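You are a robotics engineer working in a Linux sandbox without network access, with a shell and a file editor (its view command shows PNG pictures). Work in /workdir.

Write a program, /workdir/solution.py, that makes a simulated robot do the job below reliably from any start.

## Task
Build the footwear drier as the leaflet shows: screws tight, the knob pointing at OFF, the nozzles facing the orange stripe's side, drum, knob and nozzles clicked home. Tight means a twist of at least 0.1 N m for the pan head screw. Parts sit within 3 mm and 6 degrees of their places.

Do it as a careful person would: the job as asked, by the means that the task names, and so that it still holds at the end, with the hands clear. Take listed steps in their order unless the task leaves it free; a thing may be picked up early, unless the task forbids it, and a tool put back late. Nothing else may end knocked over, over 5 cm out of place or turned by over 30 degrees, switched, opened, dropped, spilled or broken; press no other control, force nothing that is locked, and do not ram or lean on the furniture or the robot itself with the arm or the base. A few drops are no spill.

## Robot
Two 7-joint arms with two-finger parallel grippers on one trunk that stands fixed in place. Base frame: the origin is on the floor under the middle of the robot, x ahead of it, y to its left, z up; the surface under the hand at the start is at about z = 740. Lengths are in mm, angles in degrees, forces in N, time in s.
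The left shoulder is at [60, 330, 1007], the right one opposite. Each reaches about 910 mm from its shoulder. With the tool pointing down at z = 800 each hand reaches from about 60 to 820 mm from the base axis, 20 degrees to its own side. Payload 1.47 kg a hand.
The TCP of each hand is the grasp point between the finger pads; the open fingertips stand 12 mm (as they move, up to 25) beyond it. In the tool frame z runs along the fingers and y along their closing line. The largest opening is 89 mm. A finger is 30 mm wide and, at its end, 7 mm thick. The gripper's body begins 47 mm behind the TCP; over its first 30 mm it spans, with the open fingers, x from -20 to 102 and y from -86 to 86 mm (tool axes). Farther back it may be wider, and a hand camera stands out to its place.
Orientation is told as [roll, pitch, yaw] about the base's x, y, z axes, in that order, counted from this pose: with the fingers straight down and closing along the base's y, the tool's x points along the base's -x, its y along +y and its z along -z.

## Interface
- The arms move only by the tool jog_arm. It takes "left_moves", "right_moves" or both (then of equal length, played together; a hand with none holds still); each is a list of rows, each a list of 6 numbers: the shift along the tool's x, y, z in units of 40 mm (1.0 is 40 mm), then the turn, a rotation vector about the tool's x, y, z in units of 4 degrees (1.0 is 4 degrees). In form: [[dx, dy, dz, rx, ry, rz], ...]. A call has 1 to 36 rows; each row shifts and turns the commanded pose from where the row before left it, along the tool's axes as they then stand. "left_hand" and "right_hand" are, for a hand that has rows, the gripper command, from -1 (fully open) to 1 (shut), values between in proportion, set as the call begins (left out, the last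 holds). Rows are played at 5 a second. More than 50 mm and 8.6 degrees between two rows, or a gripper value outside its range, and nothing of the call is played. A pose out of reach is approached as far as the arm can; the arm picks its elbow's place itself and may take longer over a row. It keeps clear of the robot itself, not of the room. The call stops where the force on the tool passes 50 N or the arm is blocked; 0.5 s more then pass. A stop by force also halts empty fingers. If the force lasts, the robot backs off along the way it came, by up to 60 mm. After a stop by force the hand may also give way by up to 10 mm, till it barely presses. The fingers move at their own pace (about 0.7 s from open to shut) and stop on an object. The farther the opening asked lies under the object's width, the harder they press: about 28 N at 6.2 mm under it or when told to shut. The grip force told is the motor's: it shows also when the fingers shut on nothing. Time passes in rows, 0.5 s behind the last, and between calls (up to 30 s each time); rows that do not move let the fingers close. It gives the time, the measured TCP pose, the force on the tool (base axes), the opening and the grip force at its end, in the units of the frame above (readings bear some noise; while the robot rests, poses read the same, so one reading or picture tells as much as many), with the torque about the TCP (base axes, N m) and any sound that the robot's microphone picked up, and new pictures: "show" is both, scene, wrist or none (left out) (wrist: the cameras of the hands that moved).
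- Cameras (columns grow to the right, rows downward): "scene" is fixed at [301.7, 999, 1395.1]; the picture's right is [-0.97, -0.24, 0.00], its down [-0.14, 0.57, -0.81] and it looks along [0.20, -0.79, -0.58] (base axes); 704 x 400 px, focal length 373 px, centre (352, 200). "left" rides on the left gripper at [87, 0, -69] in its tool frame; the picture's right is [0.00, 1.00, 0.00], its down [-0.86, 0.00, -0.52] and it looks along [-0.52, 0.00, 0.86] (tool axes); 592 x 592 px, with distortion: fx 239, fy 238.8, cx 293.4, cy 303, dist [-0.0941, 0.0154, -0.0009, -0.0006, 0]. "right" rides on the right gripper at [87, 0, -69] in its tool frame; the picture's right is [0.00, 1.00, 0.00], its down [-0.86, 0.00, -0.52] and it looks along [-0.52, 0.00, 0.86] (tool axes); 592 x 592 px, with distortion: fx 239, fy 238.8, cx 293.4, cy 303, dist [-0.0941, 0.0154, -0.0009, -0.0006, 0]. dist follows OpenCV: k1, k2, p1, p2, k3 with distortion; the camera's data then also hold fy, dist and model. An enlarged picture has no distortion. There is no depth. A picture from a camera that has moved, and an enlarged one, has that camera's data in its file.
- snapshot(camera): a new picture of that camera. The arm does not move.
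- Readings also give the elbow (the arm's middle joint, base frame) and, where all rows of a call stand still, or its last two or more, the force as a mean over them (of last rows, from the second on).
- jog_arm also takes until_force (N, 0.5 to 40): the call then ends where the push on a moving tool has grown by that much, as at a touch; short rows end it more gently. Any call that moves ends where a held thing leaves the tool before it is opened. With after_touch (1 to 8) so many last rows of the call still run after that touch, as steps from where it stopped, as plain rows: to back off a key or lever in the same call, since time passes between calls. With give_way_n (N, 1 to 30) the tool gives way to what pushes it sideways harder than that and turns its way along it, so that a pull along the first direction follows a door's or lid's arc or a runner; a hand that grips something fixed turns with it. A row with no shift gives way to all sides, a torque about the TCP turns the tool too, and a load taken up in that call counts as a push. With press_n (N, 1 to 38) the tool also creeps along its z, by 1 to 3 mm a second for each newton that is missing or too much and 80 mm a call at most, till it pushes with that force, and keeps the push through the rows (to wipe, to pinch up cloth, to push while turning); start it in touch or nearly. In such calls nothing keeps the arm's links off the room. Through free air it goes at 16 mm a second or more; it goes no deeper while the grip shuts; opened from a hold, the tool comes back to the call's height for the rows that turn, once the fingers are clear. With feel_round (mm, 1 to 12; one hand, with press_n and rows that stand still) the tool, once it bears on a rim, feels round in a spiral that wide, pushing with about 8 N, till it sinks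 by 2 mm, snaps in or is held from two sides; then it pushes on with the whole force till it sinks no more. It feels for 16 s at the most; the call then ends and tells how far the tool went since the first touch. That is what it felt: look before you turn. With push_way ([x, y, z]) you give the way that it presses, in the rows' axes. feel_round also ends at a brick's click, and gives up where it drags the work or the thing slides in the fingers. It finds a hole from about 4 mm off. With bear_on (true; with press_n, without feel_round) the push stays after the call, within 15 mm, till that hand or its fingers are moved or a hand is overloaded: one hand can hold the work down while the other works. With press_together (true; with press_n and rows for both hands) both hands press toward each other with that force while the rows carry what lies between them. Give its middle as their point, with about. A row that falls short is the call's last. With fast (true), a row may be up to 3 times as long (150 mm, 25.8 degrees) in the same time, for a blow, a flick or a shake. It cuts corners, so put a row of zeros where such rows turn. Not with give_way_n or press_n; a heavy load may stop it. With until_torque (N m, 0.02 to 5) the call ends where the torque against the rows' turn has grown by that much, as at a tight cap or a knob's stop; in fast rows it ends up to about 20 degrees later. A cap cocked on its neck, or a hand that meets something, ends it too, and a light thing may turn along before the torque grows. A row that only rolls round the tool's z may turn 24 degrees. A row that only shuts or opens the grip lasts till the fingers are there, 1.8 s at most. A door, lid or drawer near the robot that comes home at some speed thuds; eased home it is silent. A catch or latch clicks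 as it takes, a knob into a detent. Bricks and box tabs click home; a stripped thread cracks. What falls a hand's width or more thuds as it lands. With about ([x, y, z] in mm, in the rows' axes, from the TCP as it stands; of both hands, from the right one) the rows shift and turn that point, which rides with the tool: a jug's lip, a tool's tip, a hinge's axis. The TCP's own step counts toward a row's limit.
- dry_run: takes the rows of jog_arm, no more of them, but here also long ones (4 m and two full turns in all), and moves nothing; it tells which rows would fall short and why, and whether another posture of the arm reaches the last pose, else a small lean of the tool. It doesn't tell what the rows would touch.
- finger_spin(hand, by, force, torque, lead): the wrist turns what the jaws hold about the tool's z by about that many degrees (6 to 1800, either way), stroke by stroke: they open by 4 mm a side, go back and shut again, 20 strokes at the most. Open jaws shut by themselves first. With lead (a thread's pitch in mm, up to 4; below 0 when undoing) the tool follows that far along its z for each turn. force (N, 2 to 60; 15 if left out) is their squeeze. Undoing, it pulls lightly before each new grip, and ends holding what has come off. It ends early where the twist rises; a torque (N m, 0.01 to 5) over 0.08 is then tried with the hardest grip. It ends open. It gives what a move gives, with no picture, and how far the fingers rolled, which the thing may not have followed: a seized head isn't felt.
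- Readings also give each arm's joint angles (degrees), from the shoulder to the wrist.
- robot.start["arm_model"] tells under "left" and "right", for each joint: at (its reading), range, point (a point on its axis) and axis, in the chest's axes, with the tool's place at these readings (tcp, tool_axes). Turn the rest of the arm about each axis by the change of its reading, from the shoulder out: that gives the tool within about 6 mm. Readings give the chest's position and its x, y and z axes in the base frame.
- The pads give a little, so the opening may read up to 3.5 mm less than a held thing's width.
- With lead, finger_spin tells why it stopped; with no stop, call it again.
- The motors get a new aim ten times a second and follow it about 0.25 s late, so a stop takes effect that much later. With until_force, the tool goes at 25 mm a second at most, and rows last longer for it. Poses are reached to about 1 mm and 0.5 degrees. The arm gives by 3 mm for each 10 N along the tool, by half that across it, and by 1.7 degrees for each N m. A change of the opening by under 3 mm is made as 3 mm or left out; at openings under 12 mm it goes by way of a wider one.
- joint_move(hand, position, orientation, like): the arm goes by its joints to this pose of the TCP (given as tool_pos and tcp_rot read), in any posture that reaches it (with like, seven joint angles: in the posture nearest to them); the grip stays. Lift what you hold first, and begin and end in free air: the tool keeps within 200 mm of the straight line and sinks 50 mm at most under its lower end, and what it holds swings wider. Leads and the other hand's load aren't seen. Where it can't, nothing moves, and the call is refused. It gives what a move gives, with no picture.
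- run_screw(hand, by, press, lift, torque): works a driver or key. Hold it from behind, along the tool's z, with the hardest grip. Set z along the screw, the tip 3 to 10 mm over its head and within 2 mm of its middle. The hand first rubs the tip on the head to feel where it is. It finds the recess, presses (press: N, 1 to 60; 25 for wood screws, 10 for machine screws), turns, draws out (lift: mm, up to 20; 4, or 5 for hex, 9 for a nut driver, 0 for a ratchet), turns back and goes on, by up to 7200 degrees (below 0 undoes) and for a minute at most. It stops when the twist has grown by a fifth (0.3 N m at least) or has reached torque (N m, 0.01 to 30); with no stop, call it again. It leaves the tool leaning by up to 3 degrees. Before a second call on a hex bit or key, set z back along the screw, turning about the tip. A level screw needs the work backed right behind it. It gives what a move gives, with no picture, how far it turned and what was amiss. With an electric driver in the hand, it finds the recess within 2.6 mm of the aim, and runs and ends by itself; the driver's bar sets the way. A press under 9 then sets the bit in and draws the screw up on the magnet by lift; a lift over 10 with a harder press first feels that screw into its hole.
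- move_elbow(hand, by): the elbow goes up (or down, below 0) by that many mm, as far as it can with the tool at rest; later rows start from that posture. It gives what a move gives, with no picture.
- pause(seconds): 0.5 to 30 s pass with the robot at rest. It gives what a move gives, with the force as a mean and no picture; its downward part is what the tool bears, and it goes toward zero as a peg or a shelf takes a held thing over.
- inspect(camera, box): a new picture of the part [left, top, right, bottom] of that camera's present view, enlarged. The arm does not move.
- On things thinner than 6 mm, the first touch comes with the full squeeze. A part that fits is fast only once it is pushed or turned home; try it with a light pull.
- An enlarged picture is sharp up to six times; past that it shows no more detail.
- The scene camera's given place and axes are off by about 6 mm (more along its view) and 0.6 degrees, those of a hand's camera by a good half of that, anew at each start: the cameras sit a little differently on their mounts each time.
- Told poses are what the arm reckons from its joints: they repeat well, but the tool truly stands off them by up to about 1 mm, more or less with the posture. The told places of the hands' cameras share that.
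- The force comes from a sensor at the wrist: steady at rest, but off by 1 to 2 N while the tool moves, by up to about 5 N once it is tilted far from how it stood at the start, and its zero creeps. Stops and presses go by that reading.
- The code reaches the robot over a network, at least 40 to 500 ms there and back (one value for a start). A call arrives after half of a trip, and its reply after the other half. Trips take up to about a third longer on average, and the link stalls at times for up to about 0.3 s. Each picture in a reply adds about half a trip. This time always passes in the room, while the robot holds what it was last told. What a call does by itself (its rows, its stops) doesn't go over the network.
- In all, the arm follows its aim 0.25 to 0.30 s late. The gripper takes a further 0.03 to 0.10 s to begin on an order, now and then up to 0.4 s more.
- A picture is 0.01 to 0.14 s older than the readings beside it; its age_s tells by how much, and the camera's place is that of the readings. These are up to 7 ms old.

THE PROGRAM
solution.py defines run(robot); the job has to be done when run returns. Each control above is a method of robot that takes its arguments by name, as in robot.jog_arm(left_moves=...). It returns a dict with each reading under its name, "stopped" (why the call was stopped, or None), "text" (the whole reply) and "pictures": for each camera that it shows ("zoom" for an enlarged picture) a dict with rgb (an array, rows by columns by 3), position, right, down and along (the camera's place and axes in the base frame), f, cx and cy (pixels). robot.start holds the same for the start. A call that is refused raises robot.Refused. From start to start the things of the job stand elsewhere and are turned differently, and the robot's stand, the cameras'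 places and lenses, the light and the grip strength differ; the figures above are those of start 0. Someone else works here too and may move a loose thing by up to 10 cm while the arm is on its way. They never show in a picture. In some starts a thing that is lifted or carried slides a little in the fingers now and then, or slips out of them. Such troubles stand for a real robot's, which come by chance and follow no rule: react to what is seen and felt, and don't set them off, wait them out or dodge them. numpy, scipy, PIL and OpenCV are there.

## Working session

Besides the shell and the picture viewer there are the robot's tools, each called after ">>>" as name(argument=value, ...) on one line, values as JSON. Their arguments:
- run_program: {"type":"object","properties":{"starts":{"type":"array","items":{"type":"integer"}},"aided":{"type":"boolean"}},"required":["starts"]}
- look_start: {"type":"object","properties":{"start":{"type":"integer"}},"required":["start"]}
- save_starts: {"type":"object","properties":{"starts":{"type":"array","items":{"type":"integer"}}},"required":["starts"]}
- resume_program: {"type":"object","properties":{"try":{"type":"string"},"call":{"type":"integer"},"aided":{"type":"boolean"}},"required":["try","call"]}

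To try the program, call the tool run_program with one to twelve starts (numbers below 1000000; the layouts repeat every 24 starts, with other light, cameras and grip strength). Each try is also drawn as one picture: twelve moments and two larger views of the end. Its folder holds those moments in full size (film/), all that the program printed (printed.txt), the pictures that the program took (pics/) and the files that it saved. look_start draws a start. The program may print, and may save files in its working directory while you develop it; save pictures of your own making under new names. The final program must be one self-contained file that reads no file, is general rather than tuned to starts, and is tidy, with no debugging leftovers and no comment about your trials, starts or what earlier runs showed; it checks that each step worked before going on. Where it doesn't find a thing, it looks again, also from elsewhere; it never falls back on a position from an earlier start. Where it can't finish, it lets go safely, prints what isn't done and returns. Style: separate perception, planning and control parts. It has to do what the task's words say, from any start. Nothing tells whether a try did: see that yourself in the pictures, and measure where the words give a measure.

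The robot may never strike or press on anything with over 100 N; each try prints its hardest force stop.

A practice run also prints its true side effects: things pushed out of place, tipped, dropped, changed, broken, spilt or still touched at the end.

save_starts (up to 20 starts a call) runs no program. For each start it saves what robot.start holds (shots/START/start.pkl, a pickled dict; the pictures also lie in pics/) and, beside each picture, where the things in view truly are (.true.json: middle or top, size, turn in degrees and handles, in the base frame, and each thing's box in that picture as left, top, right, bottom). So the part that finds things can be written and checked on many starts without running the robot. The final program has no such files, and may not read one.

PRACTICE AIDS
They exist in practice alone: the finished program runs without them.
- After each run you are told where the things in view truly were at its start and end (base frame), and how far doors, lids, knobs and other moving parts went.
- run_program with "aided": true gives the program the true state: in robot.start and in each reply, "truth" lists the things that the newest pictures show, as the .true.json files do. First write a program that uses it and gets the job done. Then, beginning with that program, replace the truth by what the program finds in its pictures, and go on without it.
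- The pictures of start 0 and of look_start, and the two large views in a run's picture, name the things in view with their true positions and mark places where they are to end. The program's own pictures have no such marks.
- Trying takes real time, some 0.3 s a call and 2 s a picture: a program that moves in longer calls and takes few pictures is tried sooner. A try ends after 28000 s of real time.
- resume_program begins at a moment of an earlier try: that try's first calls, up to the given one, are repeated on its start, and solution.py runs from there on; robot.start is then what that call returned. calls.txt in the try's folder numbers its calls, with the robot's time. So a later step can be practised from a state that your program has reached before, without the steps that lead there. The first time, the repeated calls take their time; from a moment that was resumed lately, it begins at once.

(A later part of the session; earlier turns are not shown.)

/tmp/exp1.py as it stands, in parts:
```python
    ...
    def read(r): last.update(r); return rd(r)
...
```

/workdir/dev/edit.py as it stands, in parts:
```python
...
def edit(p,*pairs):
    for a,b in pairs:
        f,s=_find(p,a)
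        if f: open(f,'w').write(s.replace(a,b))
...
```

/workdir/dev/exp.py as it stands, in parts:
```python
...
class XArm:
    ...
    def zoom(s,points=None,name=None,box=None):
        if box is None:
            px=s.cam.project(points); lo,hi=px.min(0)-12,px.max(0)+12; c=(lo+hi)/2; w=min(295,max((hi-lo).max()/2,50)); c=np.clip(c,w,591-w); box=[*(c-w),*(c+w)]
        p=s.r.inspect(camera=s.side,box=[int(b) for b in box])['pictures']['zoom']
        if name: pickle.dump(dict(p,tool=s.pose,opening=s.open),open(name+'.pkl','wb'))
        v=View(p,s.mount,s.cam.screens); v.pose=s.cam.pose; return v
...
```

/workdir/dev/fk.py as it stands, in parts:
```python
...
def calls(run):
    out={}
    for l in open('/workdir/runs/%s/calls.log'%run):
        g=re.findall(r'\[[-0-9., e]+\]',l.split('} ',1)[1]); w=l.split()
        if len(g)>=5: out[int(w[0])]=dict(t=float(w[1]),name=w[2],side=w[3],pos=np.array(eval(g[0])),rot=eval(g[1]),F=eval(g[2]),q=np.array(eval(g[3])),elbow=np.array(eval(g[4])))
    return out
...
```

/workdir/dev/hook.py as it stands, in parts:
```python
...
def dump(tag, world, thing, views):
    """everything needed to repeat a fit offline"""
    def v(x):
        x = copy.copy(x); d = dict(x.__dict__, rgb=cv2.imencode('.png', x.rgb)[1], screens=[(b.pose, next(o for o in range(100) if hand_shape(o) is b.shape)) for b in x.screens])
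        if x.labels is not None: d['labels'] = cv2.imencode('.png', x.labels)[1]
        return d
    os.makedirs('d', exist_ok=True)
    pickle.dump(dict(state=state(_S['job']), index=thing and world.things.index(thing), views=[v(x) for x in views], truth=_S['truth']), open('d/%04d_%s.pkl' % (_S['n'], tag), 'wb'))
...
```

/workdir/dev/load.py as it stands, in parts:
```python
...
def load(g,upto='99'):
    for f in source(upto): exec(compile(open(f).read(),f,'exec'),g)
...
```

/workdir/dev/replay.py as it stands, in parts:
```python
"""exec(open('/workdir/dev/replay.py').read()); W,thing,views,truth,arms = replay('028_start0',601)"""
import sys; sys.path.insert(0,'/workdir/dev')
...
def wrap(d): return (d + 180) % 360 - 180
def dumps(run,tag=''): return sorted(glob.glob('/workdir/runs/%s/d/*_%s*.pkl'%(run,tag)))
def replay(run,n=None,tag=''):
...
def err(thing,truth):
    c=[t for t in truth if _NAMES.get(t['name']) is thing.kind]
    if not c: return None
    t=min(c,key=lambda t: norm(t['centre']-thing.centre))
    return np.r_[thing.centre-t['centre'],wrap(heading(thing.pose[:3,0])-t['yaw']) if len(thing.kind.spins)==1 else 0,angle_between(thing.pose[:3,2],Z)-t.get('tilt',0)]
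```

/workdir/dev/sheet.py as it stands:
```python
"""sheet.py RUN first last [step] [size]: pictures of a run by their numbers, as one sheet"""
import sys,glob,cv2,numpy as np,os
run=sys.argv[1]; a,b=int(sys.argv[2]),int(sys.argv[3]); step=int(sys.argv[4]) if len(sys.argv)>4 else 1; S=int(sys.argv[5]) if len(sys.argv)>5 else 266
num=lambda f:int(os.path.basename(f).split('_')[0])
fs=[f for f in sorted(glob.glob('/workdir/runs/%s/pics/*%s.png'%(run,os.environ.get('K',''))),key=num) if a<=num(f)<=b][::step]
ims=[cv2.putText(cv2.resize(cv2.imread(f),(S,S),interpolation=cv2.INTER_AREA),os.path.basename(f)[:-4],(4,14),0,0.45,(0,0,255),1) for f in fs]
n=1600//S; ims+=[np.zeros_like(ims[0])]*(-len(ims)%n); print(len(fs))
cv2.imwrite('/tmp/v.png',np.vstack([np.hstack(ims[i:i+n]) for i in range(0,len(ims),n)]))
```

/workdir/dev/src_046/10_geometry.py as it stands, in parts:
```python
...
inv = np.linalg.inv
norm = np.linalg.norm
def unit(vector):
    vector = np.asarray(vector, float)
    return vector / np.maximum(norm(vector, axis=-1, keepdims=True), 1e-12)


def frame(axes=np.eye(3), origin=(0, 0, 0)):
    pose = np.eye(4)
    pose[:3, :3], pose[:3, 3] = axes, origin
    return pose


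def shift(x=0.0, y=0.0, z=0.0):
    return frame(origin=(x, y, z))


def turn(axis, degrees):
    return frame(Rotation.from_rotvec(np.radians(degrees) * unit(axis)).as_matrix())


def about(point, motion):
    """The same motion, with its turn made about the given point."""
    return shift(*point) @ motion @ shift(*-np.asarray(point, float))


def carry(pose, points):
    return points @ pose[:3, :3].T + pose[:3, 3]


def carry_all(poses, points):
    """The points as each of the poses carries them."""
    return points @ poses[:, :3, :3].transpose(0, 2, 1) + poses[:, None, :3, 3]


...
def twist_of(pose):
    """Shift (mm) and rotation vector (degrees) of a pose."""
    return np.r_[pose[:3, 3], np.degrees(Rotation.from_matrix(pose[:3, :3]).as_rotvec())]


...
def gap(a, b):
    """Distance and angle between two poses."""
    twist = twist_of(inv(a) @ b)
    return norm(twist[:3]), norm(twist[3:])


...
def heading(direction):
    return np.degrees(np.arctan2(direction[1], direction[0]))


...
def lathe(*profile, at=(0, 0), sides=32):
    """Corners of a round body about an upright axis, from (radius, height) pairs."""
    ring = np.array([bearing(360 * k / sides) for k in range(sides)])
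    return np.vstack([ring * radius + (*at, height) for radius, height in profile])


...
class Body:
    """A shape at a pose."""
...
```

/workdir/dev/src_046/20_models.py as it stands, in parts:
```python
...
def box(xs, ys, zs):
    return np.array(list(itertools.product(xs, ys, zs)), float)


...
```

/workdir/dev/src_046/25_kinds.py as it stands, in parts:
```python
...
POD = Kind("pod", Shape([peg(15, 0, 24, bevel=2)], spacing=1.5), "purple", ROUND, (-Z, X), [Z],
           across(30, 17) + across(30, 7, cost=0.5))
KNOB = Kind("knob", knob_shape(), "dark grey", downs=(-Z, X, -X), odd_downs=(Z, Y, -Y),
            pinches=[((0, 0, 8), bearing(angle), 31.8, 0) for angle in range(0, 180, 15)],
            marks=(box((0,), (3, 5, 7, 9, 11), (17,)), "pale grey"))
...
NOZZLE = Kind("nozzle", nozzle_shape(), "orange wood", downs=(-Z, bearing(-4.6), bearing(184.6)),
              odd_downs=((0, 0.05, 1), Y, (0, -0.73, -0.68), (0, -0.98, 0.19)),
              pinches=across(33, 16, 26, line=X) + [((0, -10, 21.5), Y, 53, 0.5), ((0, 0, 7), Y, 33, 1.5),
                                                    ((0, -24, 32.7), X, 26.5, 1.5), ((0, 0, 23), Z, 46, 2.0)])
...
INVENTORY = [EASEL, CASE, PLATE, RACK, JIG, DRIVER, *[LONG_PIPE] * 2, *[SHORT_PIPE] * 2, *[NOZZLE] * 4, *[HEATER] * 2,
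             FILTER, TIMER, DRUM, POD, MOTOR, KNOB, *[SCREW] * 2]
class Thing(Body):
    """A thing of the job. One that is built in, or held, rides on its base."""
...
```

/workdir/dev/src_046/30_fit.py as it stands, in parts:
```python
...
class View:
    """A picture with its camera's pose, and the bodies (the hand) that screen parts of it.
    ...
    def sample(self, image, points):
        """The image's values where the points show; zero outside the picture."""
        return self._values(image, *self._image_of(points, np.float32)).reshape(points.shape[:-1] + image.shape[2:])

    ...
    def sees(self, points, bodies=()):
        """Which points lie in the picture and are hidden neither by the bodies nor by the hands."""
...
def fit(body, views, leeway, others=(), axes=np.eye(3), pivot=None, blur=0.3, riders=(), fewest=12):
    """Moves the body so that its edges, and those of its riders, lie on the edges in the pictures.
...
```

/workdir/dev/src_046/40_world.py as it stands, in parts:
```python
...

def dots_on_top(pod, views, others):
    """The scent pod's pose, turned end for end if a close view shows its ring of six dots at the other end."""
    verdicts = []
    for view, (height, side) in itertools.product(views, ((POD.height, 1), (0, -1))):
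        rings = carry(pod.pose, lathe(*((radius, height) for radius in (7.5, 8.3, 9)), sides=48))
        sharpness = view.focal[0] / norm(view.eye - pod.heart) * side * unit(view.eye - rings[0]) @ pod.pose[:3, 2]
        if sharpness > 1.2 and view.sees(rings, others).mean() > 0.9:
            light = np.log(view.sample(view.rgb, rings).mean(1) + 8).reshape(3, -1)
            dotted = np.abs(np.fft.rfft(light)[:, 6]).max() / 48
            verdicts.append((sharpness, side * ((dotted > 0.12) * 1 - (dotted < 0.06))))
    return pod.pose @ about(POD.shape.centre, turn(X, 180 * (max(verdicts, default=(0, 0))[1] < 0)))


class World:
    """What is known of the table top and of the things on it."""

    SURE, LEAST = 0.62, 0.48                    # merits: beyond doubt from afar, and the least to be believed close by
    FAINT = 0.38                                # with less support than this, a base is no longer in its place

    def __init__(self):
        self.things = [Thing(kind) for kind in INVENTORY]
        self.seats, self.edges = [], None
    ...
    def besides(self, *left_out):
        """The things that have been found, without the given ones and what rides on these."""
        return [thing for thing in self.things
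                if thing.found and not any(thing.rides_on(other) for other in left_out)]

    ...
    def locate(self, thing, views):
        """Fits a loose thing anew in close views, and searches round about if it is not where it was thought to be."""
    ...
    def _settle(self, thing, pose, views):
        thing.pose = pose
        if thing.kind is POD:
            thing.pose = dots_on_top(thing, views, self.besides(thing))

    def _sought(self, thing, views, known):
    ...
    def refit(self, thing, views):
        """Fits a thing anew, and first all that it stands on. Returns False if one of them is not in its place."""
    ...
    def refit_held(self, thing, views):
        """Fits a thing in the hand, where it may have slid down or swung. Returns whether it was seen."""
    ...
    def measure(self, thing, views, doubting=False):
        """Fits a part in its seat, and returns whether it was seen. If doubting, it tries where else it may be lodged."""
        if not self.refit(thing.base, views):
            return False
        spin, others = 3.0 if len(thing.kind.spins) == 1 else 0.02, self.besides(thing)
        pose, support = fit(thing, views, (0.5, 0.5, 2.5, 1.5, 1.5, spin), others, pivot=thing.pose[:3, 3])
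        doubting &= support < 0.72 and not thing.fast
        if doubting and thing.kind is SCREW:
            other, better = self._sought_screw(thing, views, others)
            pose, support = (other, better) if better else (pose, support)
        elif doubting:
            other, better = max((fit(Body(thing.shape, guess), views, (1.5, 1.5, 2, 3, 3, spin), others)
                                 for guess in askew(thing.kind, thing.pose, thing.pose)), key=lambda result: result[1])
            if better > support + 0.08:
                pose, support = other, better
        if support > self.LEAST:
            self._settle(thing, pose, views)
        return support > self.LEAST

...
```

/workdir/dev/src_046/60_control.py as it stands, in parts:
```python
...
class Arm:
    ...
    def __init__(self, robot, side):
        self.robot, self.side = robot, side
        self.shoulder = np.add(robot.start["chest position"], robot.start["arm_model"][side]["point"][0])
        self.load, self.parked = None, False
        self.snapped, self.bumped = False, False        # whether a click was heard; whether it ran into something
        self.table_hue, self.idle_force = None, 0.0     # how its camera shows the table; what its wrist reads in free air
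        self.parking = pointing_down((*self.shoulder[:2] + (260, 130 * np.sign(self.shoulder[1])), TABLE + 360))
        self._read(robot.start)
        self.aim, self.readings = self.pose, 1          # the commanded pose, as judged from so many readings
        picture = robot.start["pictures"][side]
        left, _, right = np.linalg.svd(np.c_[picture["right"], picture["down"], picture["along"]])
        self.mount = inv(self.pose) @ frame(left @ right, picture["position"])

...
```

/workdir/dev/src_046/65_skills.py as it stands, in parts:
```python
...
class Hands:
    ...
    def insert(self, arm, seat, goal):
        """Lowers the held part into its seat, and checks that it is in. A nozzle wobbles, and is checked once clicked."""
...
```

View /tmp/v.png

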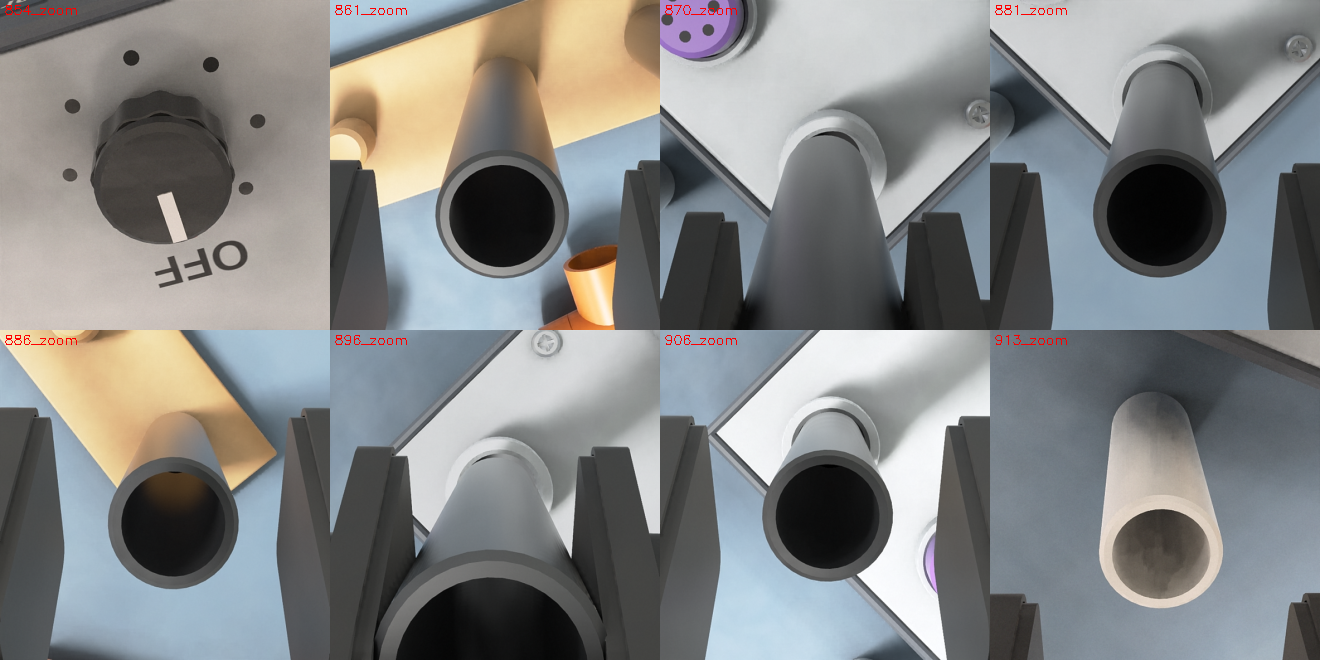

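```bash
cd /workdir; cat > /tmp/t62.py <<'E'
exec(open('/workdir/dev/replay.py').read())
import time
n=0
for run in sorted(os.listdir('/workdir/runs')):
    if not ('034'<=run<'038'): continue
    k=0
    for f in dumps(run,'measure'):
        d=pickle.load(open(f,'rb'))
        if INVENTORY[d['index']] is not NOZZLE: continue
        k+=1
        if k not in (1,4,6): continue
        W,t,views,truth,arms=replay(f); W.refit(t.base,views); p0=t.pose.copy(); others=W.besides(t); out=[]; t0=time.time()
        for dy in (0,6,12,20,30,60,120,180,-60,-20,-12):
            t.pose=p0@turn(Z,dy)
            pose,s=fit(t,views,(0.5,0.5,2.5,1.5,1.5,3),others,pivot=t.pose[:3,3]); t.pose=pose; e=err(t,truth)
            out.append('%+d:%+.0f/%.2f'%(dy,e[3] if e is not None else 999,s))
        print(run,f.split('/')[-1][:4],*out,'%.1fs'%(time.time()-t0),flush=True)
E
timeout 500 python3 /tmp/t62.py
```

```text
034_start0 0715 +0:+999/0.75 +6:+999/0.60 +12:+999/0.45 +20:+999/0.46 +30:+999/0.41 +60:+999/0.36 +120:+999/0.44 +180:+999/0.58 -60:+999/0.36 -20:+999/0.44 -12:+999/0.49 0.3s
034_start0 0862 +0:+999/0.77 +6:+999/0.63 +12:+999/0.49 +20:+999/0.45 +30:+999/0.44 +60:+999/0.35 +120:+999/0.47 +180:+999/0.58 -60:+999/0.33 -20:+999/0.43 -12:+999/0.48 0.3s
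034_start0 0943 +0:+999/0.87 +6:+999/0.63 +12:+999/0.52 +20:+999/0.43 +30:+999/0.38 +60:+999/0.28 +120:+999/0.48 +180:+999/0.54 -60:+999/0.37 -20:+999/0.43 -12:+999/0.50 0.3s
034_start12 0795 +0:+999/0.72 +6:+999/0.71 +12:+999/0.52 +20:+999/0.50 +30:+999/0.46 +60:+999/0.37 +120:+999/0.41 +180:+999/0.44 -60:+999/0.39 -20:+999/0.47 -12:+999/0.49 0.3s
034_start12 0935 +0:+999/0.81 +6:+999/0.80 +12:+999/0.56 +20:+999/0.53 +30:+999/0.49 +60:+999/0.48 +120:+999/0.50 +180:+999/0.34 -60:+999/0.37 -20:+999/0.47 -12:+999/0.73 0.3s
034_start14 1299 +0:+999/0.76 +6:+999/0.65 +12:+999/0.65 +20:+999/0.63 +30:+999/0.58 +60:+999/0.55 +120:+999/0.42 +180:+999/0.55 -60:+999/0.55 -20:+999/0.61 -12:+999/0.64 0.3s
034_start14 1416 +0:+999/0.83 +6:+999/0.58 +12:+999/0.48 +20:+999/0.42 +30:+999/0.42 +60:+999/0.44 +120:+999/0.60 +180:+999/0.67 -60:+999/0.42 -20:+999/0.46 -12:+999/0.48 0.3s
034_start14 1515 +0:+999/0.79 +6:+999/0.59 +12:+999/0.52 +20:+999/0.46 +30:+999/0.45 +60:+999/0.30 +120:+999/0.32 +180:+999/0.52 -60:+999/0.49 -20:+999/0.48 -12:+999/0.49 0.3s
034_start15 1634 +0:+999/0.73 +6:+999/0.63 +12:+999/0.55 +20:+999/0.41 +30:+999/0.40 +60:+999/0.35 +120:+999/0.50 +180:+999/0.57 -60:+999/0.43 -20:+999/0.47 -12:+999/0.46 0.3s
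034_start15 1719 +0:+999/0.77 +6:+999/0.60 +12:+999/0.47 +20:+999/0.41 +30:+999/0.38 +60:+999/0.35 +120:+999/0.51 +180:+999/0.59 -60:+999/0.43 -20:+999/0.50 -12:+999/0.49 0.3s
034_start15 1787 +0:+999/0.78 +6:+999/0.78 +12:+999/0.57 +20:+999/0.57 +30:+999/0.57 +60:+999/0.53 +120:+999/0.56 +180:+999/0.48 -60:+999/0.42 -20:+999/0.48 -12:+999/0.52 0.3s
034_start18 0823 +0:+999/0.71 +6:+999/0.71 +12:+999/0.59 +20:+999/0.58 +30:+999/0.57 +60:+999/0.54 +120:+999/0.44 +180:+999/0.48 -60:+999/0.52 -20:+999/0.57 -12:+999/0.57 0.3s
034_start18 1015 +0:+999/0.78 +6:+999/0.67 +12:+999/0.63 +20:+999/0.62 +30:+999/0.61 +60:+999/0.61 +120:+999/0.50 +180:+999/0.54 -60:+999/0.58 -20:+999/0.63 -12:+999/0.62 0.3s
034_start19 1076 +0:+999/0.75 +6:+999/0.59 +12:+999/0.48 +20:+999/0.44 +30:+999/0.41 +60:+999/0.38 +120:+999/0.47 +180:+999/0.57 -60:+999/0.35 -20:+999/0.43 -12:+999/0.46 0.3s
034_start19 1270 +0:+999/0.71 +6:+999/0.57 +12:+999/0.50 +20:+999/0.47 +30:+999/0.43 +60:+999/0.35 +120:+999/0.39 +180:+999/0.41 -60:+999/0.31 -20:+999/0.42 -12:+999/0.44 0.3s
034_start20 0833 +0:+999/0.78 +6:+999/0.78 +12:+999/0.58 +20:+999/0.58 +30:+999/0.54 +60:+999/0.51 +120:+999/0.56 +180:+999/0.54 -60:+999/0.46 -20:+999/0.51 -12:+999/0.53 0.3s
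034_start20 0998 +0:+1/0.75 +6:+1/0.75 +12:+12/0.58 +20:+22/0.53 +30:+32/0.52 +60:+62/0.53 +120:+119/0.53 +180:-179/0.44 -60:-61/0.34 -20:-17/0.47 -12:-7/0.55 0.2s
034_start21 0749 +0:+0/0.75 +6:+0/0.74 +12:+4/0.60 +20:+18/0.43 +30:+27/0.40 +60:+60/0.34 +120:+118/0.41 +180:+176/0.51 -60:-63/0.29 -20:-21/0.42 -12:-14/0.49 0.3s
034_start21 0917 +0:+999/0.79 +6:+999/0.78 +12:+999/0.51 +20:+999/0.44 +30:+999/0.42 +60:+999/0.36 +120:+999/0.45 +180:+999/0.54 -60:+999/0.35 -20:+999/0.47 -12:+999/0.53 0.3s
034_start21 1016 +0:-2/0.82 +6:+1/0.66 +12:+7/0.51 +20:+16/0.38 +30:+27/0.34 +60:+57/0.31 +120:+118/0.46 +180:+178/0.72 -60:-63/0.66 -20:-23/0.80 -12:-16/0.79 0.2s
035_start0 0750 +0:+999/0.78 +6:+999/0.61 +12:+999/0.46 +20:+999/0.47 +30:+999/0.41 +60:+999/0.39 +120:+999/0.49 +180:+999/0.57 -60:+999/0.37 -20:+999/0.44 -12:+999/0.48 0.3s
035_start0 0925 +0:+999/0.73 +6:+999/0.56 +12:+999/0.46 +20:+999/0.41 +30:+999/0.39 +60:+999/0.35 +120:+999/0.38 +180:+999/0.45 -60:+999/0.32 -20:+999/0.39 -12:+999/0.47 0.3s
035_start1 0785 +0:+999/0.76 +6:+999/0.67 +12:+999/0.66 +20:+999/0.65 +30:+999/0.62 +60:+999/0.61 +120:+999/0.50 +180:+999/0.57 -60:+999/0.60 -20:+999/0.65 -12:+999/0.66 0.3s
035_start1 0957 +0:+999/0.75 +6:+999/0.62 +12:+999/0.61 +20:+999/0.59 +30:+999/0.58 +60:+999/0.62 +120:+999/0.53 +180:+999/0.54 -60:+999/0.55 -20:+999/0.61 -12:+999/0.63 0.3s
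035_start1 0996 +0:+999/0.79 +6:+999/0.60 +12:+999/0.56 +20:+999/0.51 +30:+999/0.48 +60:+999/0.39 +120:+999/0.41 +180:+999/0.55 -60:+999/0.54 -20:+999/0.56 -12:+999/0.57 0.3s
035_start11 1006 +0:+999/0.80 +6:+999/0.69 +12:+999/0.68 +20:+999/0.66 +30:+999/0.65 +60:+999/0.53 +120:+999/0.52 +180:+999/0.51 -60:+999/0.61 -20:+999/0.65 -12:+999/0.66 0.3s
035_start11 1090 +0:+999/0.79 +6:+999/0.71 +12:+999/0.71 +20:+999/0.68 +30:+999/0.65 +60:+999/0.59 +120:+999/0.57 +180:+999/0.46 -60:+999/0.64 -20:+999/0.66 -12:+999/0.66 0.3s
035_start11 1170 +0:+999/0.80 +6:+999/0.61 +12:+999/0.53 +20:+999/0.50 +30:+999/0.49 +60:+999/0.34 +120:+999/0.39 +180:+999/0.54 -60:+999/0.50 -20:+999/0.50 -12:+999/0.53 0.3s
035_start16 0748 +0:+999/0.71 +6:+999/0.60 +12:+999/0.60 +20:+999/0.59 +30:+999/0.55 +60:+999/0.55 +120:+999/0.42 +180:+999/0.51 -60:+999/0.49 -20:+999/0.57 -12:+999/0.57 0.3s
035_start16 0921 +0:+999/0.69 +6:+999/0.59 +12:+999/0.58 +20:+999/0.58 +30:+999/0.57 +60:+999/0.56 +120:+999/0.47 +180:+999/0.48 -60:+999/0.50 -20:+999/0.57 -12:+999/0.58 0.2s
035_start17 0861 +0:+999/0.81 +6:+999/0.71 +12:+999/0.69 +20:+999/0.66 +30:+999/0.64 +60:+999/0.49 +120:+999/0.51 +180:+999/0.51 -60:+999/0.64 -20:+999/0.70 -12:+999/0.71 0.3s
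035_start17 1053 +0:+0/0.79 +6:+8/0.68 +12:+10/0.67 +20:+19/0.65 +30:+27/0.64 +60:+60/0.58 +120:+121/0.44 +180:+179/0.49 -60:-60/0.57 -20:-18/0.62 -12:-8/0.65 0.3s
035_start2 1028 +0:+999/0.76 +6:+999/0.57 +12:+999/0.47 +20:+999/0.47 +30:+999/0.41 +60:+999/0.38 +120:+999/0.44 +180:+999/0.54 -60:+999/0.38 -20:+999/0.45 -12:+999/0.45 0.3s
035_start2 1183 +0:+999/0.75 +6:+999/0.58 +12:+999/0.52 +20:+999/0.42 +30:+999/0.39 +60:+999/0.32 +120:+999/0.43 +180:+999/0.53 -60:+999/0.41 -20:+999/0.44 -12:+999/0.51 0.3s
035_start2 1288 +0:+999/0.76 +6:+999/0.63 +12:+999/0.54 +20:+999/0.55 +30:+999/0.52 +60:+999/0.48 +120:+999/0.47 +180:+999/0.47 -60:+999/0.31 -20:+999/0.49 -12:+999/0.51 0.3s
035_start22 1295 +0:+999/0.68 +6:+999/0.68 +12:+999/0.56 +20:+999/0.53 +30:+999/0.50 +60:+999/0.50 +120:+999/0.42 +180:+999/0.40 -60:+999/0.47 -20:+999/0.52 -12:+999/0.54 0.3s
035_start22 1468 +0:+999/0.68 +6:+999/0.68 +12:+999/0.56 +20:+999/0.54 +30:+999/0.53 +60:+999/0.55 +120:+999/0.46 +180:+999/0.50 -60:+999/0.50 -20:+999/0.56 -12:+999/0.57 0.3s
035_start23 0770 +0:+999/0.73 +6:+999/0.60 +12:+999/0.59 +20:+999/0.59 +30:+999/0.57 +60:+999/0.56 +120:+999/0.46 +180:+999/0.45 -60:+999/0.52 -20:+999/0.57 -12:+999/0.59 0.3s
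035_start23 0911 +0:+999/0.72 +6:+999/0.60 +12:+999/0.60 +20:+999/0.58 +30:+999/0.57 +60:+999/0.58 +120:+999/0.50 +180:+999/0.50 -60:+999/0.53 -20:+999/0.60 -12:+999/0.60 0.3s
035_start6 0703 +0:+999/0.76 +6:+999/0.57 +12:+999/0.49 +20:+999/0.44 +30:+999/0.39 +60:+999/0.33 +120:+999/0.44 +180:+999/0.55 -60:+999/0.32 -20:+999/0.41 -12:+999/0.47 0.3s
035_start6 0858 +0:+999/0.69 +6:+999/0.58 +12:+999/0.46 +20:+999/0.46 +30:+999/0.46 +60:+999/0.37 +120:+999/0.40 +180:+999/0.44 -60:+999/0.25 -20:+999/0.41 -12:+999/0.46 0.3s
035_start8 0670 +0:+999/0.81 +6:+999/0.82 +12:+999/0.64 +20:+999/0.63 +30:+999/0.62 +60:+999/0.59 +120:+999/0.58 +180:+999/0.51 -60:+999/0.47 -20:+999/0.58 -12:+999/0.66 0.3s
035_start8 0826 +0:+0/0.80 +6:+1/0.79 +12:+12/0.64 +20:+18/0.62 +30:+29/0.61 +60:+60/0.62 +120:+121/0.55 +180:-178/0.52 -60:-60/0.41 -20:-17/0.58 -12:-8/0.64 0.2s
```

```bash
cd /workdir; nproc; cat > /tmp/t63.py <<'E'
exec(open('/workdir/dev/replay.py').read())
import multiprocessing as mp
def job(f):
    d=pickle.load(open(f,'rb'))
    if d['index'] is None or INVENTORY[d['index']] is not NOZZLE: return
    W,t,views,truth,arms=replay(f)
    if not W.refit(t.base,views): return
    p0=t.pose.copy(); others=W.besides(t); out=[]
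    for dy in [0]+list(range(-176,180,8)):
        pose,s=fit(Body(t.shape,p0@turn(Z,dy)),views,(0.5,0.5,2.5,1.5,1.5,3),others,pivot=p0[:3,3])
        out.append((dy,twist_of(inv(p0)@pose)[5],s))
    return f,np.array(out),len(views),t.fast
fs=[f for run in sorted(os.listdir('/workdir/runs')) if '031'<=run<'038' for f in dumps(run,'measure')]
with mp.Pool(4) as P: R=[r for r in P.map(job,fs,4) if r]
pickle.dump(R,open('/tmp/t63.pkl','wb'))
print(len(R))
m=[]
for f,o,n,fast in R:
    far=np.abs(o[:,1]-o[0,1])>4; near=far&(np.abs(o[:,0])<=48)
    i=np.argmax(o[:,2]*far); j=np.argmax(o[:,2]*near); m.append((o[0,2],o[i,2]-o[0,2],o[j,2]-o[0,2]))
    if o[i,2]>o[0,2]-0.01: print(f[14:],n,fast,'own %+.0f %.2f'%tuple(o[0,1:]),'best %+.0f %.2f'%tuple(o[i,1:]),'near %+.0f %.2f'%tuple(o[j,1:]))
print(np.percentile(m,(1,5,25,50,75,95,99),axis=0).round(2))
E
timeout 570 python3 /tmp/t63.py
```

```text
2
209
031_start1/d/0937_measure.pkl 2 False own -1 0.42 best -17 0.45 near -17 0.45
031_start1/d/0955_measure.pkl 2 False own -0 0.42 best -16 0.43 near -16 0.43
031_start5/d/0874_measure.pkl 2 True own -1 0.70 best -62 0.71 near -49 0.69
031_start7/d/1425_measure.pkl 2 True own -0 0.71 best -71 0.71 near -49 0.69
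031_start7/d/1456_measure.pkl 2 True own +0 0.71 best -64 0.71 near -51 0.70
031_start7/d/1492_measure.pkl 2 True own -0 0.72 best -64 0.72 near -47 0.71
031_start7/d/1523_measure.pkl 2 True own +0 0.74 best -63 0.74 near -50 0.72
031_start7/d/1554_measure.pkl 2 True own -0 0.71 best -64 0.71 near -47 0.69
031_start7/d/1584_measure.pkl 2 True own -0 0.71 best -64 0.72 near -48 0.71
031_start7/d/1614_measure.pkl 2 True own +0 0.71 best -64 0.73 near -50 0.70
032_start15/d/1180_measure.pkl 2 True own -0 0.73 best +32 0.77 near +32 0.77
032_start15/d/1522_measure.pkl 2 True own +0 0.88 best +64 0.90 near +16 0.89
032_start15/d/1714_measure.pkl 2 True own +0 0.88 best -56 0.88 near +32 0.87
034_start21/d/0792_measure.pkl 2 True own -1 0.74 best -56 0.74 near -40 0.74
034_start21/d/1016_measure.pkl 2 True own +1 0.82 best -112 0.82 near -41 0.81
035_start2/d/1313_measure.pkl 2 True own +0 0.76 best -144 0.77 near -32 0.76
035_start6/d/0896_measure.pkl 2 True own +1 0.78 best -40 0.80 near -40 0.80
[[ 0.65 -0.33 -0.38]
 [ 0.7  -0.28 -0.32]
 [ 0.74 -0.21 -0.24]
 [ 0.77 -0.14 -0.14]
 [ 0.8  -0.1  -0.11]
 [ 0.86  0.   -0.01]
 [ 0.88  0.02  0.02]]
```

```bash
cd /workdir; python3 - <<'E'
import sys; sys.path.insert(0,'/workdir/dev')
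from edit import *
p='/workdir/dev/src/40_world.py'; s=open(p).read()
a=s.index('def dots_on_top'); b=s.index('class World:')
s=s[:a]+'''def end_for_end(thing, pose):
    return pose @ about(thing.shape.centre, turn(X, 180))


def end_in_view(thing, radius, views, others):
    """The sharpest view of either end of a round thing, if one is good enough, and its pose with that end as its top."""
    found = [(1.2, None, thing.pose)]
    for view, pose in itertools.product(views, (thing.pose, end_for_end(thing, thing.pose))):
        ring = carry(pose, lathe((radius, thing.kind.height)))
        if view.sees(ring, others).mean() > 0.9:
            found.append((view.focal[0] / norm(view.eye - ring[0]) * unit(view.eye - ring[0]) @ pose[:3, 2], view, pose))
    return max(found, key=lambda option: option[0])[1:]


def brightness(view, points):
    return np.log(view.sample(view.rgb, points).mean(-1) + 8)


def dots_on_top(pod, views, others):
    """The scent pod's pose, with the end that shows a ring of six dots as its top."""
    view, pose = end_in_view(pod, 9, views, others)
    if view is None:
        return pod.pose
    rings = carry(pose, lathe(*((radius, POD.height) for radius in (7.5, 8.3, 9)), sides=48)).reshape(3, -1, 3)
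    dotted = np.abs(np.fft.rfft(brightness(view, rings))[:, 6]).max() / 48
    return pose if dotted > 0.12 else end_for_end(pod, pose) if dotted < 0.06 else pod.pose


def pointer_on_top(knob, views, others):
    """The knob's pose, with its pointer where a close view shows the bright bar. Its round outline cannot tell that."""
    view, pose = end_in_view(knob, 13, views, others)
    if view is None:
        return knob.pose
    strips = box(np.arange(-3.25, 3.3, 0.5), np.arange(1.5, 13), (KNOB.height,))
    turned = pose @ np.array([turn(Z, yaw) @ shift(side) for yaw in range(0, 360, 2) for side in np.linspace(-1.5, 1.5, 9)])
    contrast = 2 * (brightness(view, carry_all(turned, strips)) * np.sign(1.75 - np.abs(strips[:, 0]))).mean(1)
    if contrast.max() < 0.25:
        return end_for_end(knob, pose) if contrast.max() < 0.12 else knob.pose
    pose = frame(turned[contrast.argmax(), :3, :3], pose[:3, 3])
    return fit(Body(KNOB.shape, pose), views, (0.2, 0.2, 0.2, 0.02, 0.02, 2), others, pose[:3, :3])[0]


'''+s[b:]
open(p,'w').write(s)
edit('40',('''        thing.pose = pose
        if thing.kind is POD:
            thing.pose = dots_on_top(thing, views, self.besides(thing))
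''','''        """Takes a fitted pose, and corrects it by the marks on the thing's top."""
        thing.pose = pose
        if thing.kind in (POD, KNOB):
            thing.pose = (dots_on_top if thing.kind is POD else pointer_on_top)(thing, views, self.besides(thing))
'''),
('''        pose, support = fit(thing, views, (0.5, 0.5, 2.5, 1.5, 1.5, spin), others, pivot=thing.pose[:3, 3])
        doubting &=''','''        fits = [fit(Body(thing.shape, thing.pose @ turn(Z, yaw)), views, (0.5, 0.5, 2.5, 1.5, 1.5, spin), others,
                    pivot=thing.pose[:3, 3]) for yaw in range(0, 360 if thing.kind is NOZZLE else 1, 8)]
        pose, support = max(fits, key=lambda result: result[1] + 0.06 * (result is fits[0]))
        doubting &='''))
E
awk 'length>125' dev/src/*.py; cat > /tmp/t64.py <<'E'
exec(open('/workdir/dev/replay.py').read())
import multiprocessing as mp, json
def vw(run,n):
    f=glob.glob('/workdir/runs/%s/pics/%03d_*.png'%(run,n))[0]; j=json.load(open(f[:-3]+'json')); j['rgb']=cv2.imread(f)[...,::-1]
    l,_,r=np.linalg.svd(np.c_[j['right'],j['down'],j['along']])
    return View(j,frame(l@r,j['position']))
for n,c,yaw0 in ((538,(417,501,740),-33),(559,(642,351,799.7),86),(570,(642,351,799.7),86)):
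    vs=[vw('046_start218',n-1),vw('046_start218',n)]
    p,s=fit(Body(KNOB.shape,shift(*c)@turn(Z,yaw0)),vs,(4,4,2,0.1,0.1,3)); k=Thing(KNOB); out=[]
    for d in (0,20,-20,90,180):
        k.pose=p@turn(Z,d); out.append(wrap(heading(pointer_on_top(k,vs,[])[:3,0])-yaw0))
    k.pose=end_for_end(k,p); q=pointer_on_top(k,vs,[]); print(n,np.round(out,1),np.round(gap(p,q),1))
def job(f):
    tag=f.split('_')[-1][:-4]
    if tag not in ('locate','held','measure'): return
    d=pickle.load(open(f,'rb'))
    if d['index'] is None or INVENTORY[d['index']] not in (KNOB,POD): return
    W,t,views,truth,arms=replay(f); before=t.pose.copy()
    if t.kind is KNOB and tag!='locate': t.pose=t.pose@turn(Z,20)
    ok={'locate':lambda: W.locate(t,views)>0.48,'held':lambda: W.refit_held(t,views),'measure':lambda: W.measure(t,views)}[tag]()
    return f,t.kind.name,ok,err(t,truth),gap(before,t.pose)
fs=[f for run in sorted(os.listdir('/workdir/runs')) if '031'<=run<'038' for f in dumps(run)]
with mp.Pool(2) as P: R=[r for r in P.map(job,fs,16) if r]
for name in ('knob','pod'):
    E=np.array([r[3] for r in R if r[1]==name and r[3] is not None and r[2]]); print(name,len(E),np.percentile(np.abs(E),(50,90,99),axis=0).round(1))
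for r in R:
    if not r[2] or (r[3] is not None and (abs(r[3][3])>2 or abs(r[3][4])>5)): print(r[0][14:],r[1],r[2],None if r[3] is None else r[3].round(1),np.round(r[4]))
E
timeout 570 python3 /tmp/t64.py
```

```text
538 [-0. -0. -0. -0. -0.] [0. 0.]
559 [0.6 0.6 0.6 0.6 0.6] [0.  0.1]
570 [0.6 0.6 0.6 0.6 0.6] [0.  0.9]
knob 137 [[0.9 0.6 0.6 0.5 0.2]
 [1.6 1.6 1.1 1.4 0.5]
 [2.2 2.1 1.6 3.1 0.9]]
pod 117 [[0.9 0.5 0.5 0.  0.2]
 [1.6 1.3 1.9 0.  0.8]
 [2.3 1.9 3.8 0.  3. ]]
031_start11/d/2342_measure.pkl pod False [-0.1 -1.3 -0.   0.   0. ] [0. 0.]
031_start3/d/0735_locate.pkl knob True [-0.3  2.   0.5 -2.5  0. ] [2. 2.]
031_start7/d/0736_measure.pkl knob True [-1.2 -0.3  0.8  3.2  0.6] [1. 3.]
031_start7/d/1026_measure.pkl pod False [-0.  -0.2  0.3  0.   0. ] [0. 0.]
031_start7/d/1123_measure.pkl pod False [-0.1 -0.1  0.1  0.   0. ] [0. 0.]
031_start7/d/1263_measure.pkl pod False [-0.1 -0.   0.3  0.   0. ] [0. 0.]
032_start10/d/0110_held.pkl knob True [-1.1 -0.3  1.  -3.   0.5] [0. 3.]
034_start15/d/1440_locate.pkl knob True [-0.2  0.9  1.  -2.3  0. ] [1. 0.]
034_start20/d/0721_measure.pkl pod False [-0.2  0.3 -0.3  0.   0. ] [0. 0.]
035_start11/d/0836_locate.pkl knob True [-0.9 -1.1  1.1  3.4  0. ] [2. 5.]
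035_start11/d/0845_held.pkl knob True [-1.8 -0.4  0.6  2.8  0.3] [0. 3.]
035_start22/d/1069_locate.pkl knob True [1.  1.1 1.2 2.4 0. ] [1. 1.]
```

```bash
cd /workdir; sed -i 's/views, (0.2, 0.2, 0.2, 0.02, 0.02, 2), others, pose\[:3, :3\])/views, (0.4, 0.4, 0.2, 0.02, 0.02, 6), others, pose[:3, :3])/' dev/src/40_world.py; sed -i 's/not in (KNOB,POD)/not in (KNOB,)/; s/for name in (.knob.,.pod.)/for name in ("knob",)/; s/>2 or abs/>1.5 or abs/' /tmp/t64.py; timeout 570 python3 /tmp/t64.py
```

```text
538 [0. 0. 0. 0. 0.] [0. 0.]
559 [0.7 0.7 0.7 0.7 0.7] [0.  0.3]
570 [-0.2 -0.2 -0.2 -0.2 -0.2] [0.  0.1]
knob 137 [[0.9 0.6 0.6 0.3 0.2]
 [1.6 1.6 1.1 0.8 0.5]
 [2.2 2.1 1.6 1.4 0.9]]
031_start7/d/0736_measure.pkl knob True [-1.2 -0.2  0.8  1.8  0.6] [1. 1.]
```

```bash
cd /workdir; for r in 200 210 212 213 214 215 216 217 218 219 220 221; do echo "$r: $(grep run_screw runs/046_start$r/calls.txt | awk '{printf "%s@%d ",$1,$2}')"; done
```

```text
200: 434@970 446@1049 447@1077 459@1173 460@1229 461@1258 473@1340 474@1367 487@1452 488@1479 594@1749 595@1804 596@1855 597@1877 609@1953 654@2096 655@2148 656@2198 657@2209 669@2236 
210: 503@1096 504@1145 505@1155 517@1213 529@1295 530@1342 531@1384 
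212: 451@910 452@966 453@1009 569@1208 582@1233 594@1261 608@1285 620@1303 677@1403 689@1470 690@1522 691@1572 692@1601 704@1624 
213: 619@1260 620@1309 621@1343 753@1599 765@1674 766@1725 767@1771 768@1781 
214: 442@947 443@995 444@1050 445@1073 488@1168 500@1252 501@1308 502@1330 
215: 498@1053 499@1104 500@1158 501@1170 541@1299 542@1350 543@1405 
216: 520@1005 521@1057 522@1095 569@1214 570@1265 571@1318 572@1329 
217: 504@1024 505@1070 506@1120 550@1256 551@1305 552@1338 
218: 386@895 387@952 388@993 429@1113 430@1163 431@1217 432@1236 
219: 480@1052 481@1109 482@1165 523@1294 524@1340 525@1395 526@1403 
220: 397@815 398@864 399@910 400@920 441@1048 442@1097 443@1147 444@1187 551@1381 
221: 487@1127 488@1180 489@1232 490@1240 531@1373 532@1419 533@1474 534@1482 549@1517 
```

```bash
cd /workdir; sed -n 425,500p runs/046_start200/calls.txt | awk '{printf "%s %d %s; ",$1,$2,$4}'; echo; K=zoom python3 dev/sheet.py 046_start200 440 760 1 260
```

```text
425 894 jog_arm; 426 896 jog_arm; 427 901 jog_arm; 428 902 jog_arm; 429 903 pause; 430 904 snapshot; 431 904 inspect; 432 906 jog_arm; 433 907 jog_arm; 434 970 run_screw; 435 972 jog_arm; 436 973 jog_arm; 437 974 pause; 438 975 snapshot; 439 975 inspect; 440 978 jog_arm; 441 979 pause; 442 980 snapshot; 443 980 inspect; 444 982 jog_arm; 445 983 jog_arm; 446 1049 run_screw; 447 1077 run_screw; 448 1078 jog_arm; 449 1079 jog_arm; 450 1080 pause; 451 1081 snapshot; 452 1081 inspect; 453 1089 jog_arm; 454 1090 pause; 455 1091 snapshot; 456 1091 inspect; 457 1093 jog_arm; 458 1094 jog_arm; 459 1173 run_screw; 460 1229 run_screw; 461 1258 run_screw; 462 1259 jog_arm; 463 1260 jog_arm; 464 1261 pause; 465 1262 snapshot; 466 1262 inspect; 467 1269 jog_arm; 468 1271 pause; 469 1271 snapshot; 470 1271 inspect; 471 1273 jog_arm;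 472 1275 jog_arm; 473 1340 run_screw; 474 1367 run_screw; 475 1368 jog_arm; 476 1370 jog_arm; 477 1371 jog_arm; 478 1372 pause; 479 1372 snapshot; 480 1373 inspect; 481 1381 jog_arm; 482 1382 pause; 483 1382 snapshot; 484 1383 inspect; 485 1385 jog_arm; 486 1386 jog_arm; 487 1452 run_screw; 488 1479 run_screw; 489 1481 jog_arm; 490 1482 jog_arm; 491 1483 pause; 492 1483 snapshot; 493 1484 inspect; 494 1486 pause; 495 1487 pause; 496 1487 snapshot; 497 1488 inspect; 498 1489 jog_arm; 499 1497 jog_arm; 500 1499 pause; 
47
```

View /tmp/v.png

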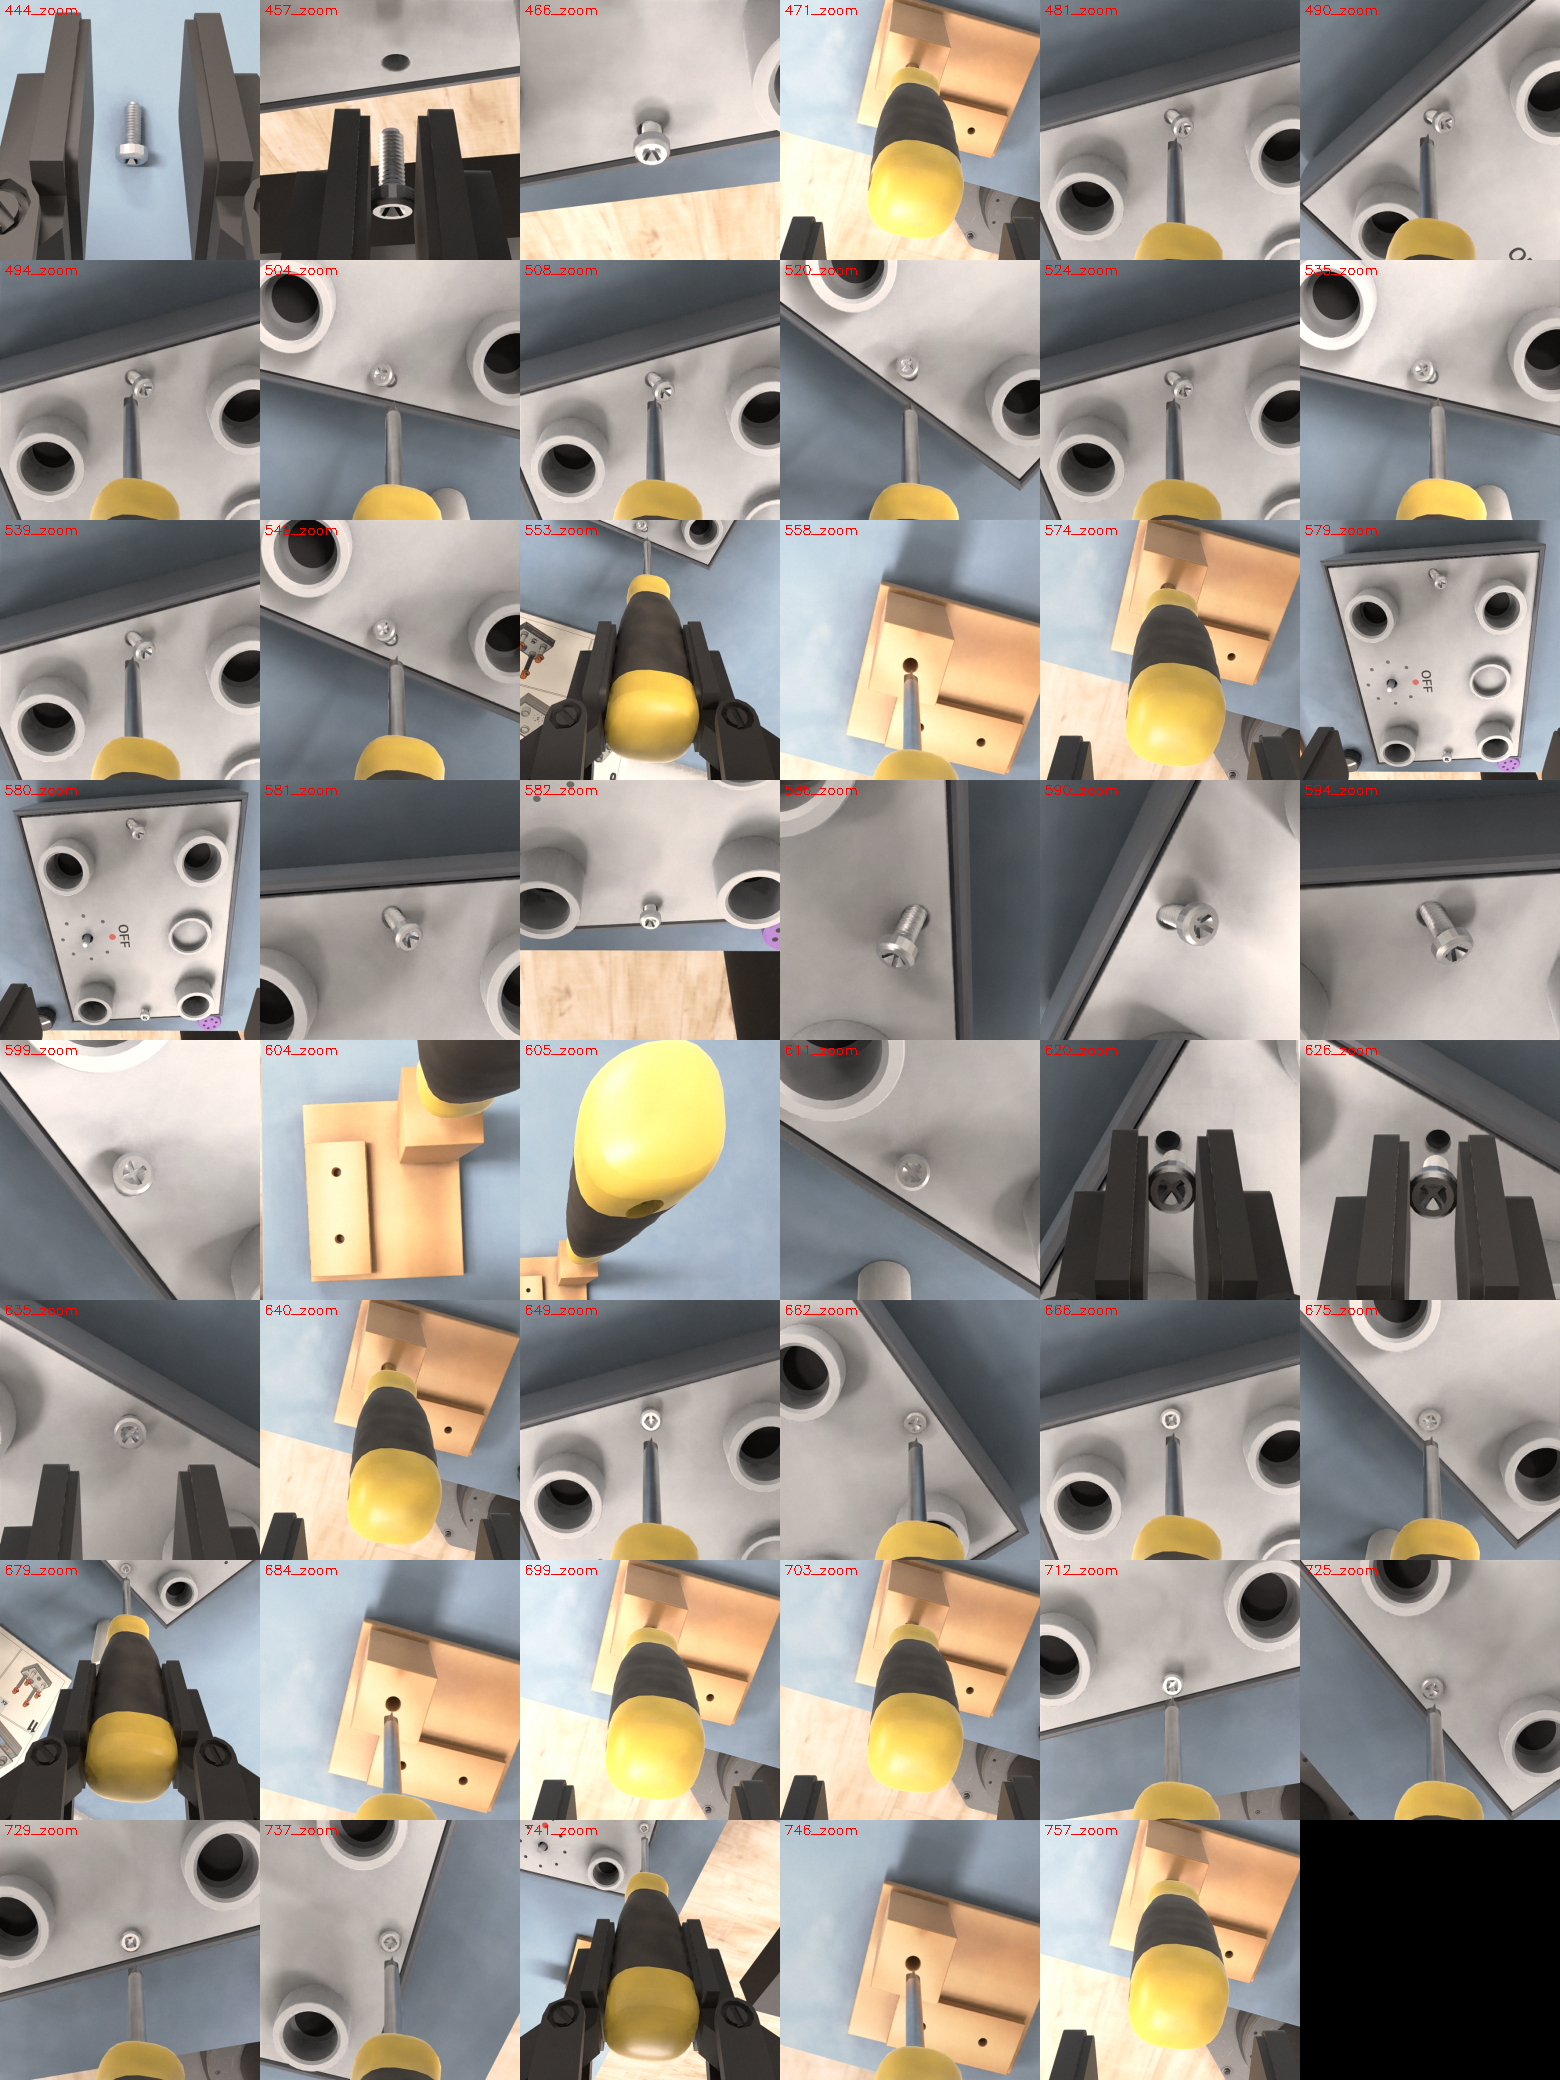

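```bash
cd /workdir; python3 - <<'E'
import glob,os
for r in (212,213,220):
    c=[l.split() for l in open('/workdir/runs/046_start%d/calls.txt'%r)]
    ins=[int(x[0]) for x in c if x[3]=='inspect']
    L=sorted(int(os.path.basename(f).split('_')[0]) for f in glob.glob('/workdir/runs/046_start%d/pics/*zoom.png'%r))
    rs=[int(x[0]) for x in c if x[3]=='run_screw']
    print(r,len(ins),len(L),[(a,b) for a,b in zip(ins,L) if rs[0]-8<a<rs[-1]+8][::3])
E
K=zoom python3 dev/sheet.py 046_start212 495 775 1 200
```

```text
212 166 166 [(448, 494), (470, 519), (499, 549), (525, 575), (534, 585), (540, 591), (550, 601), (575, 627), (591, 643), (613, 666), (629, 682), (650, 704), (653, 707), (665, 719), (686, 741), (709, 766)]
213 211 211 [(616, 669), (638, 693), (669, 725), (713, 770), (719, 776), (728, 785), (740, 797), (762, 820)]
220 163 163 [(394, 438), (413, 460), (438, 486), (464, 514), (489, 540), (511, 563), (517, 569), (526, 578), (539, 591)]
47
```

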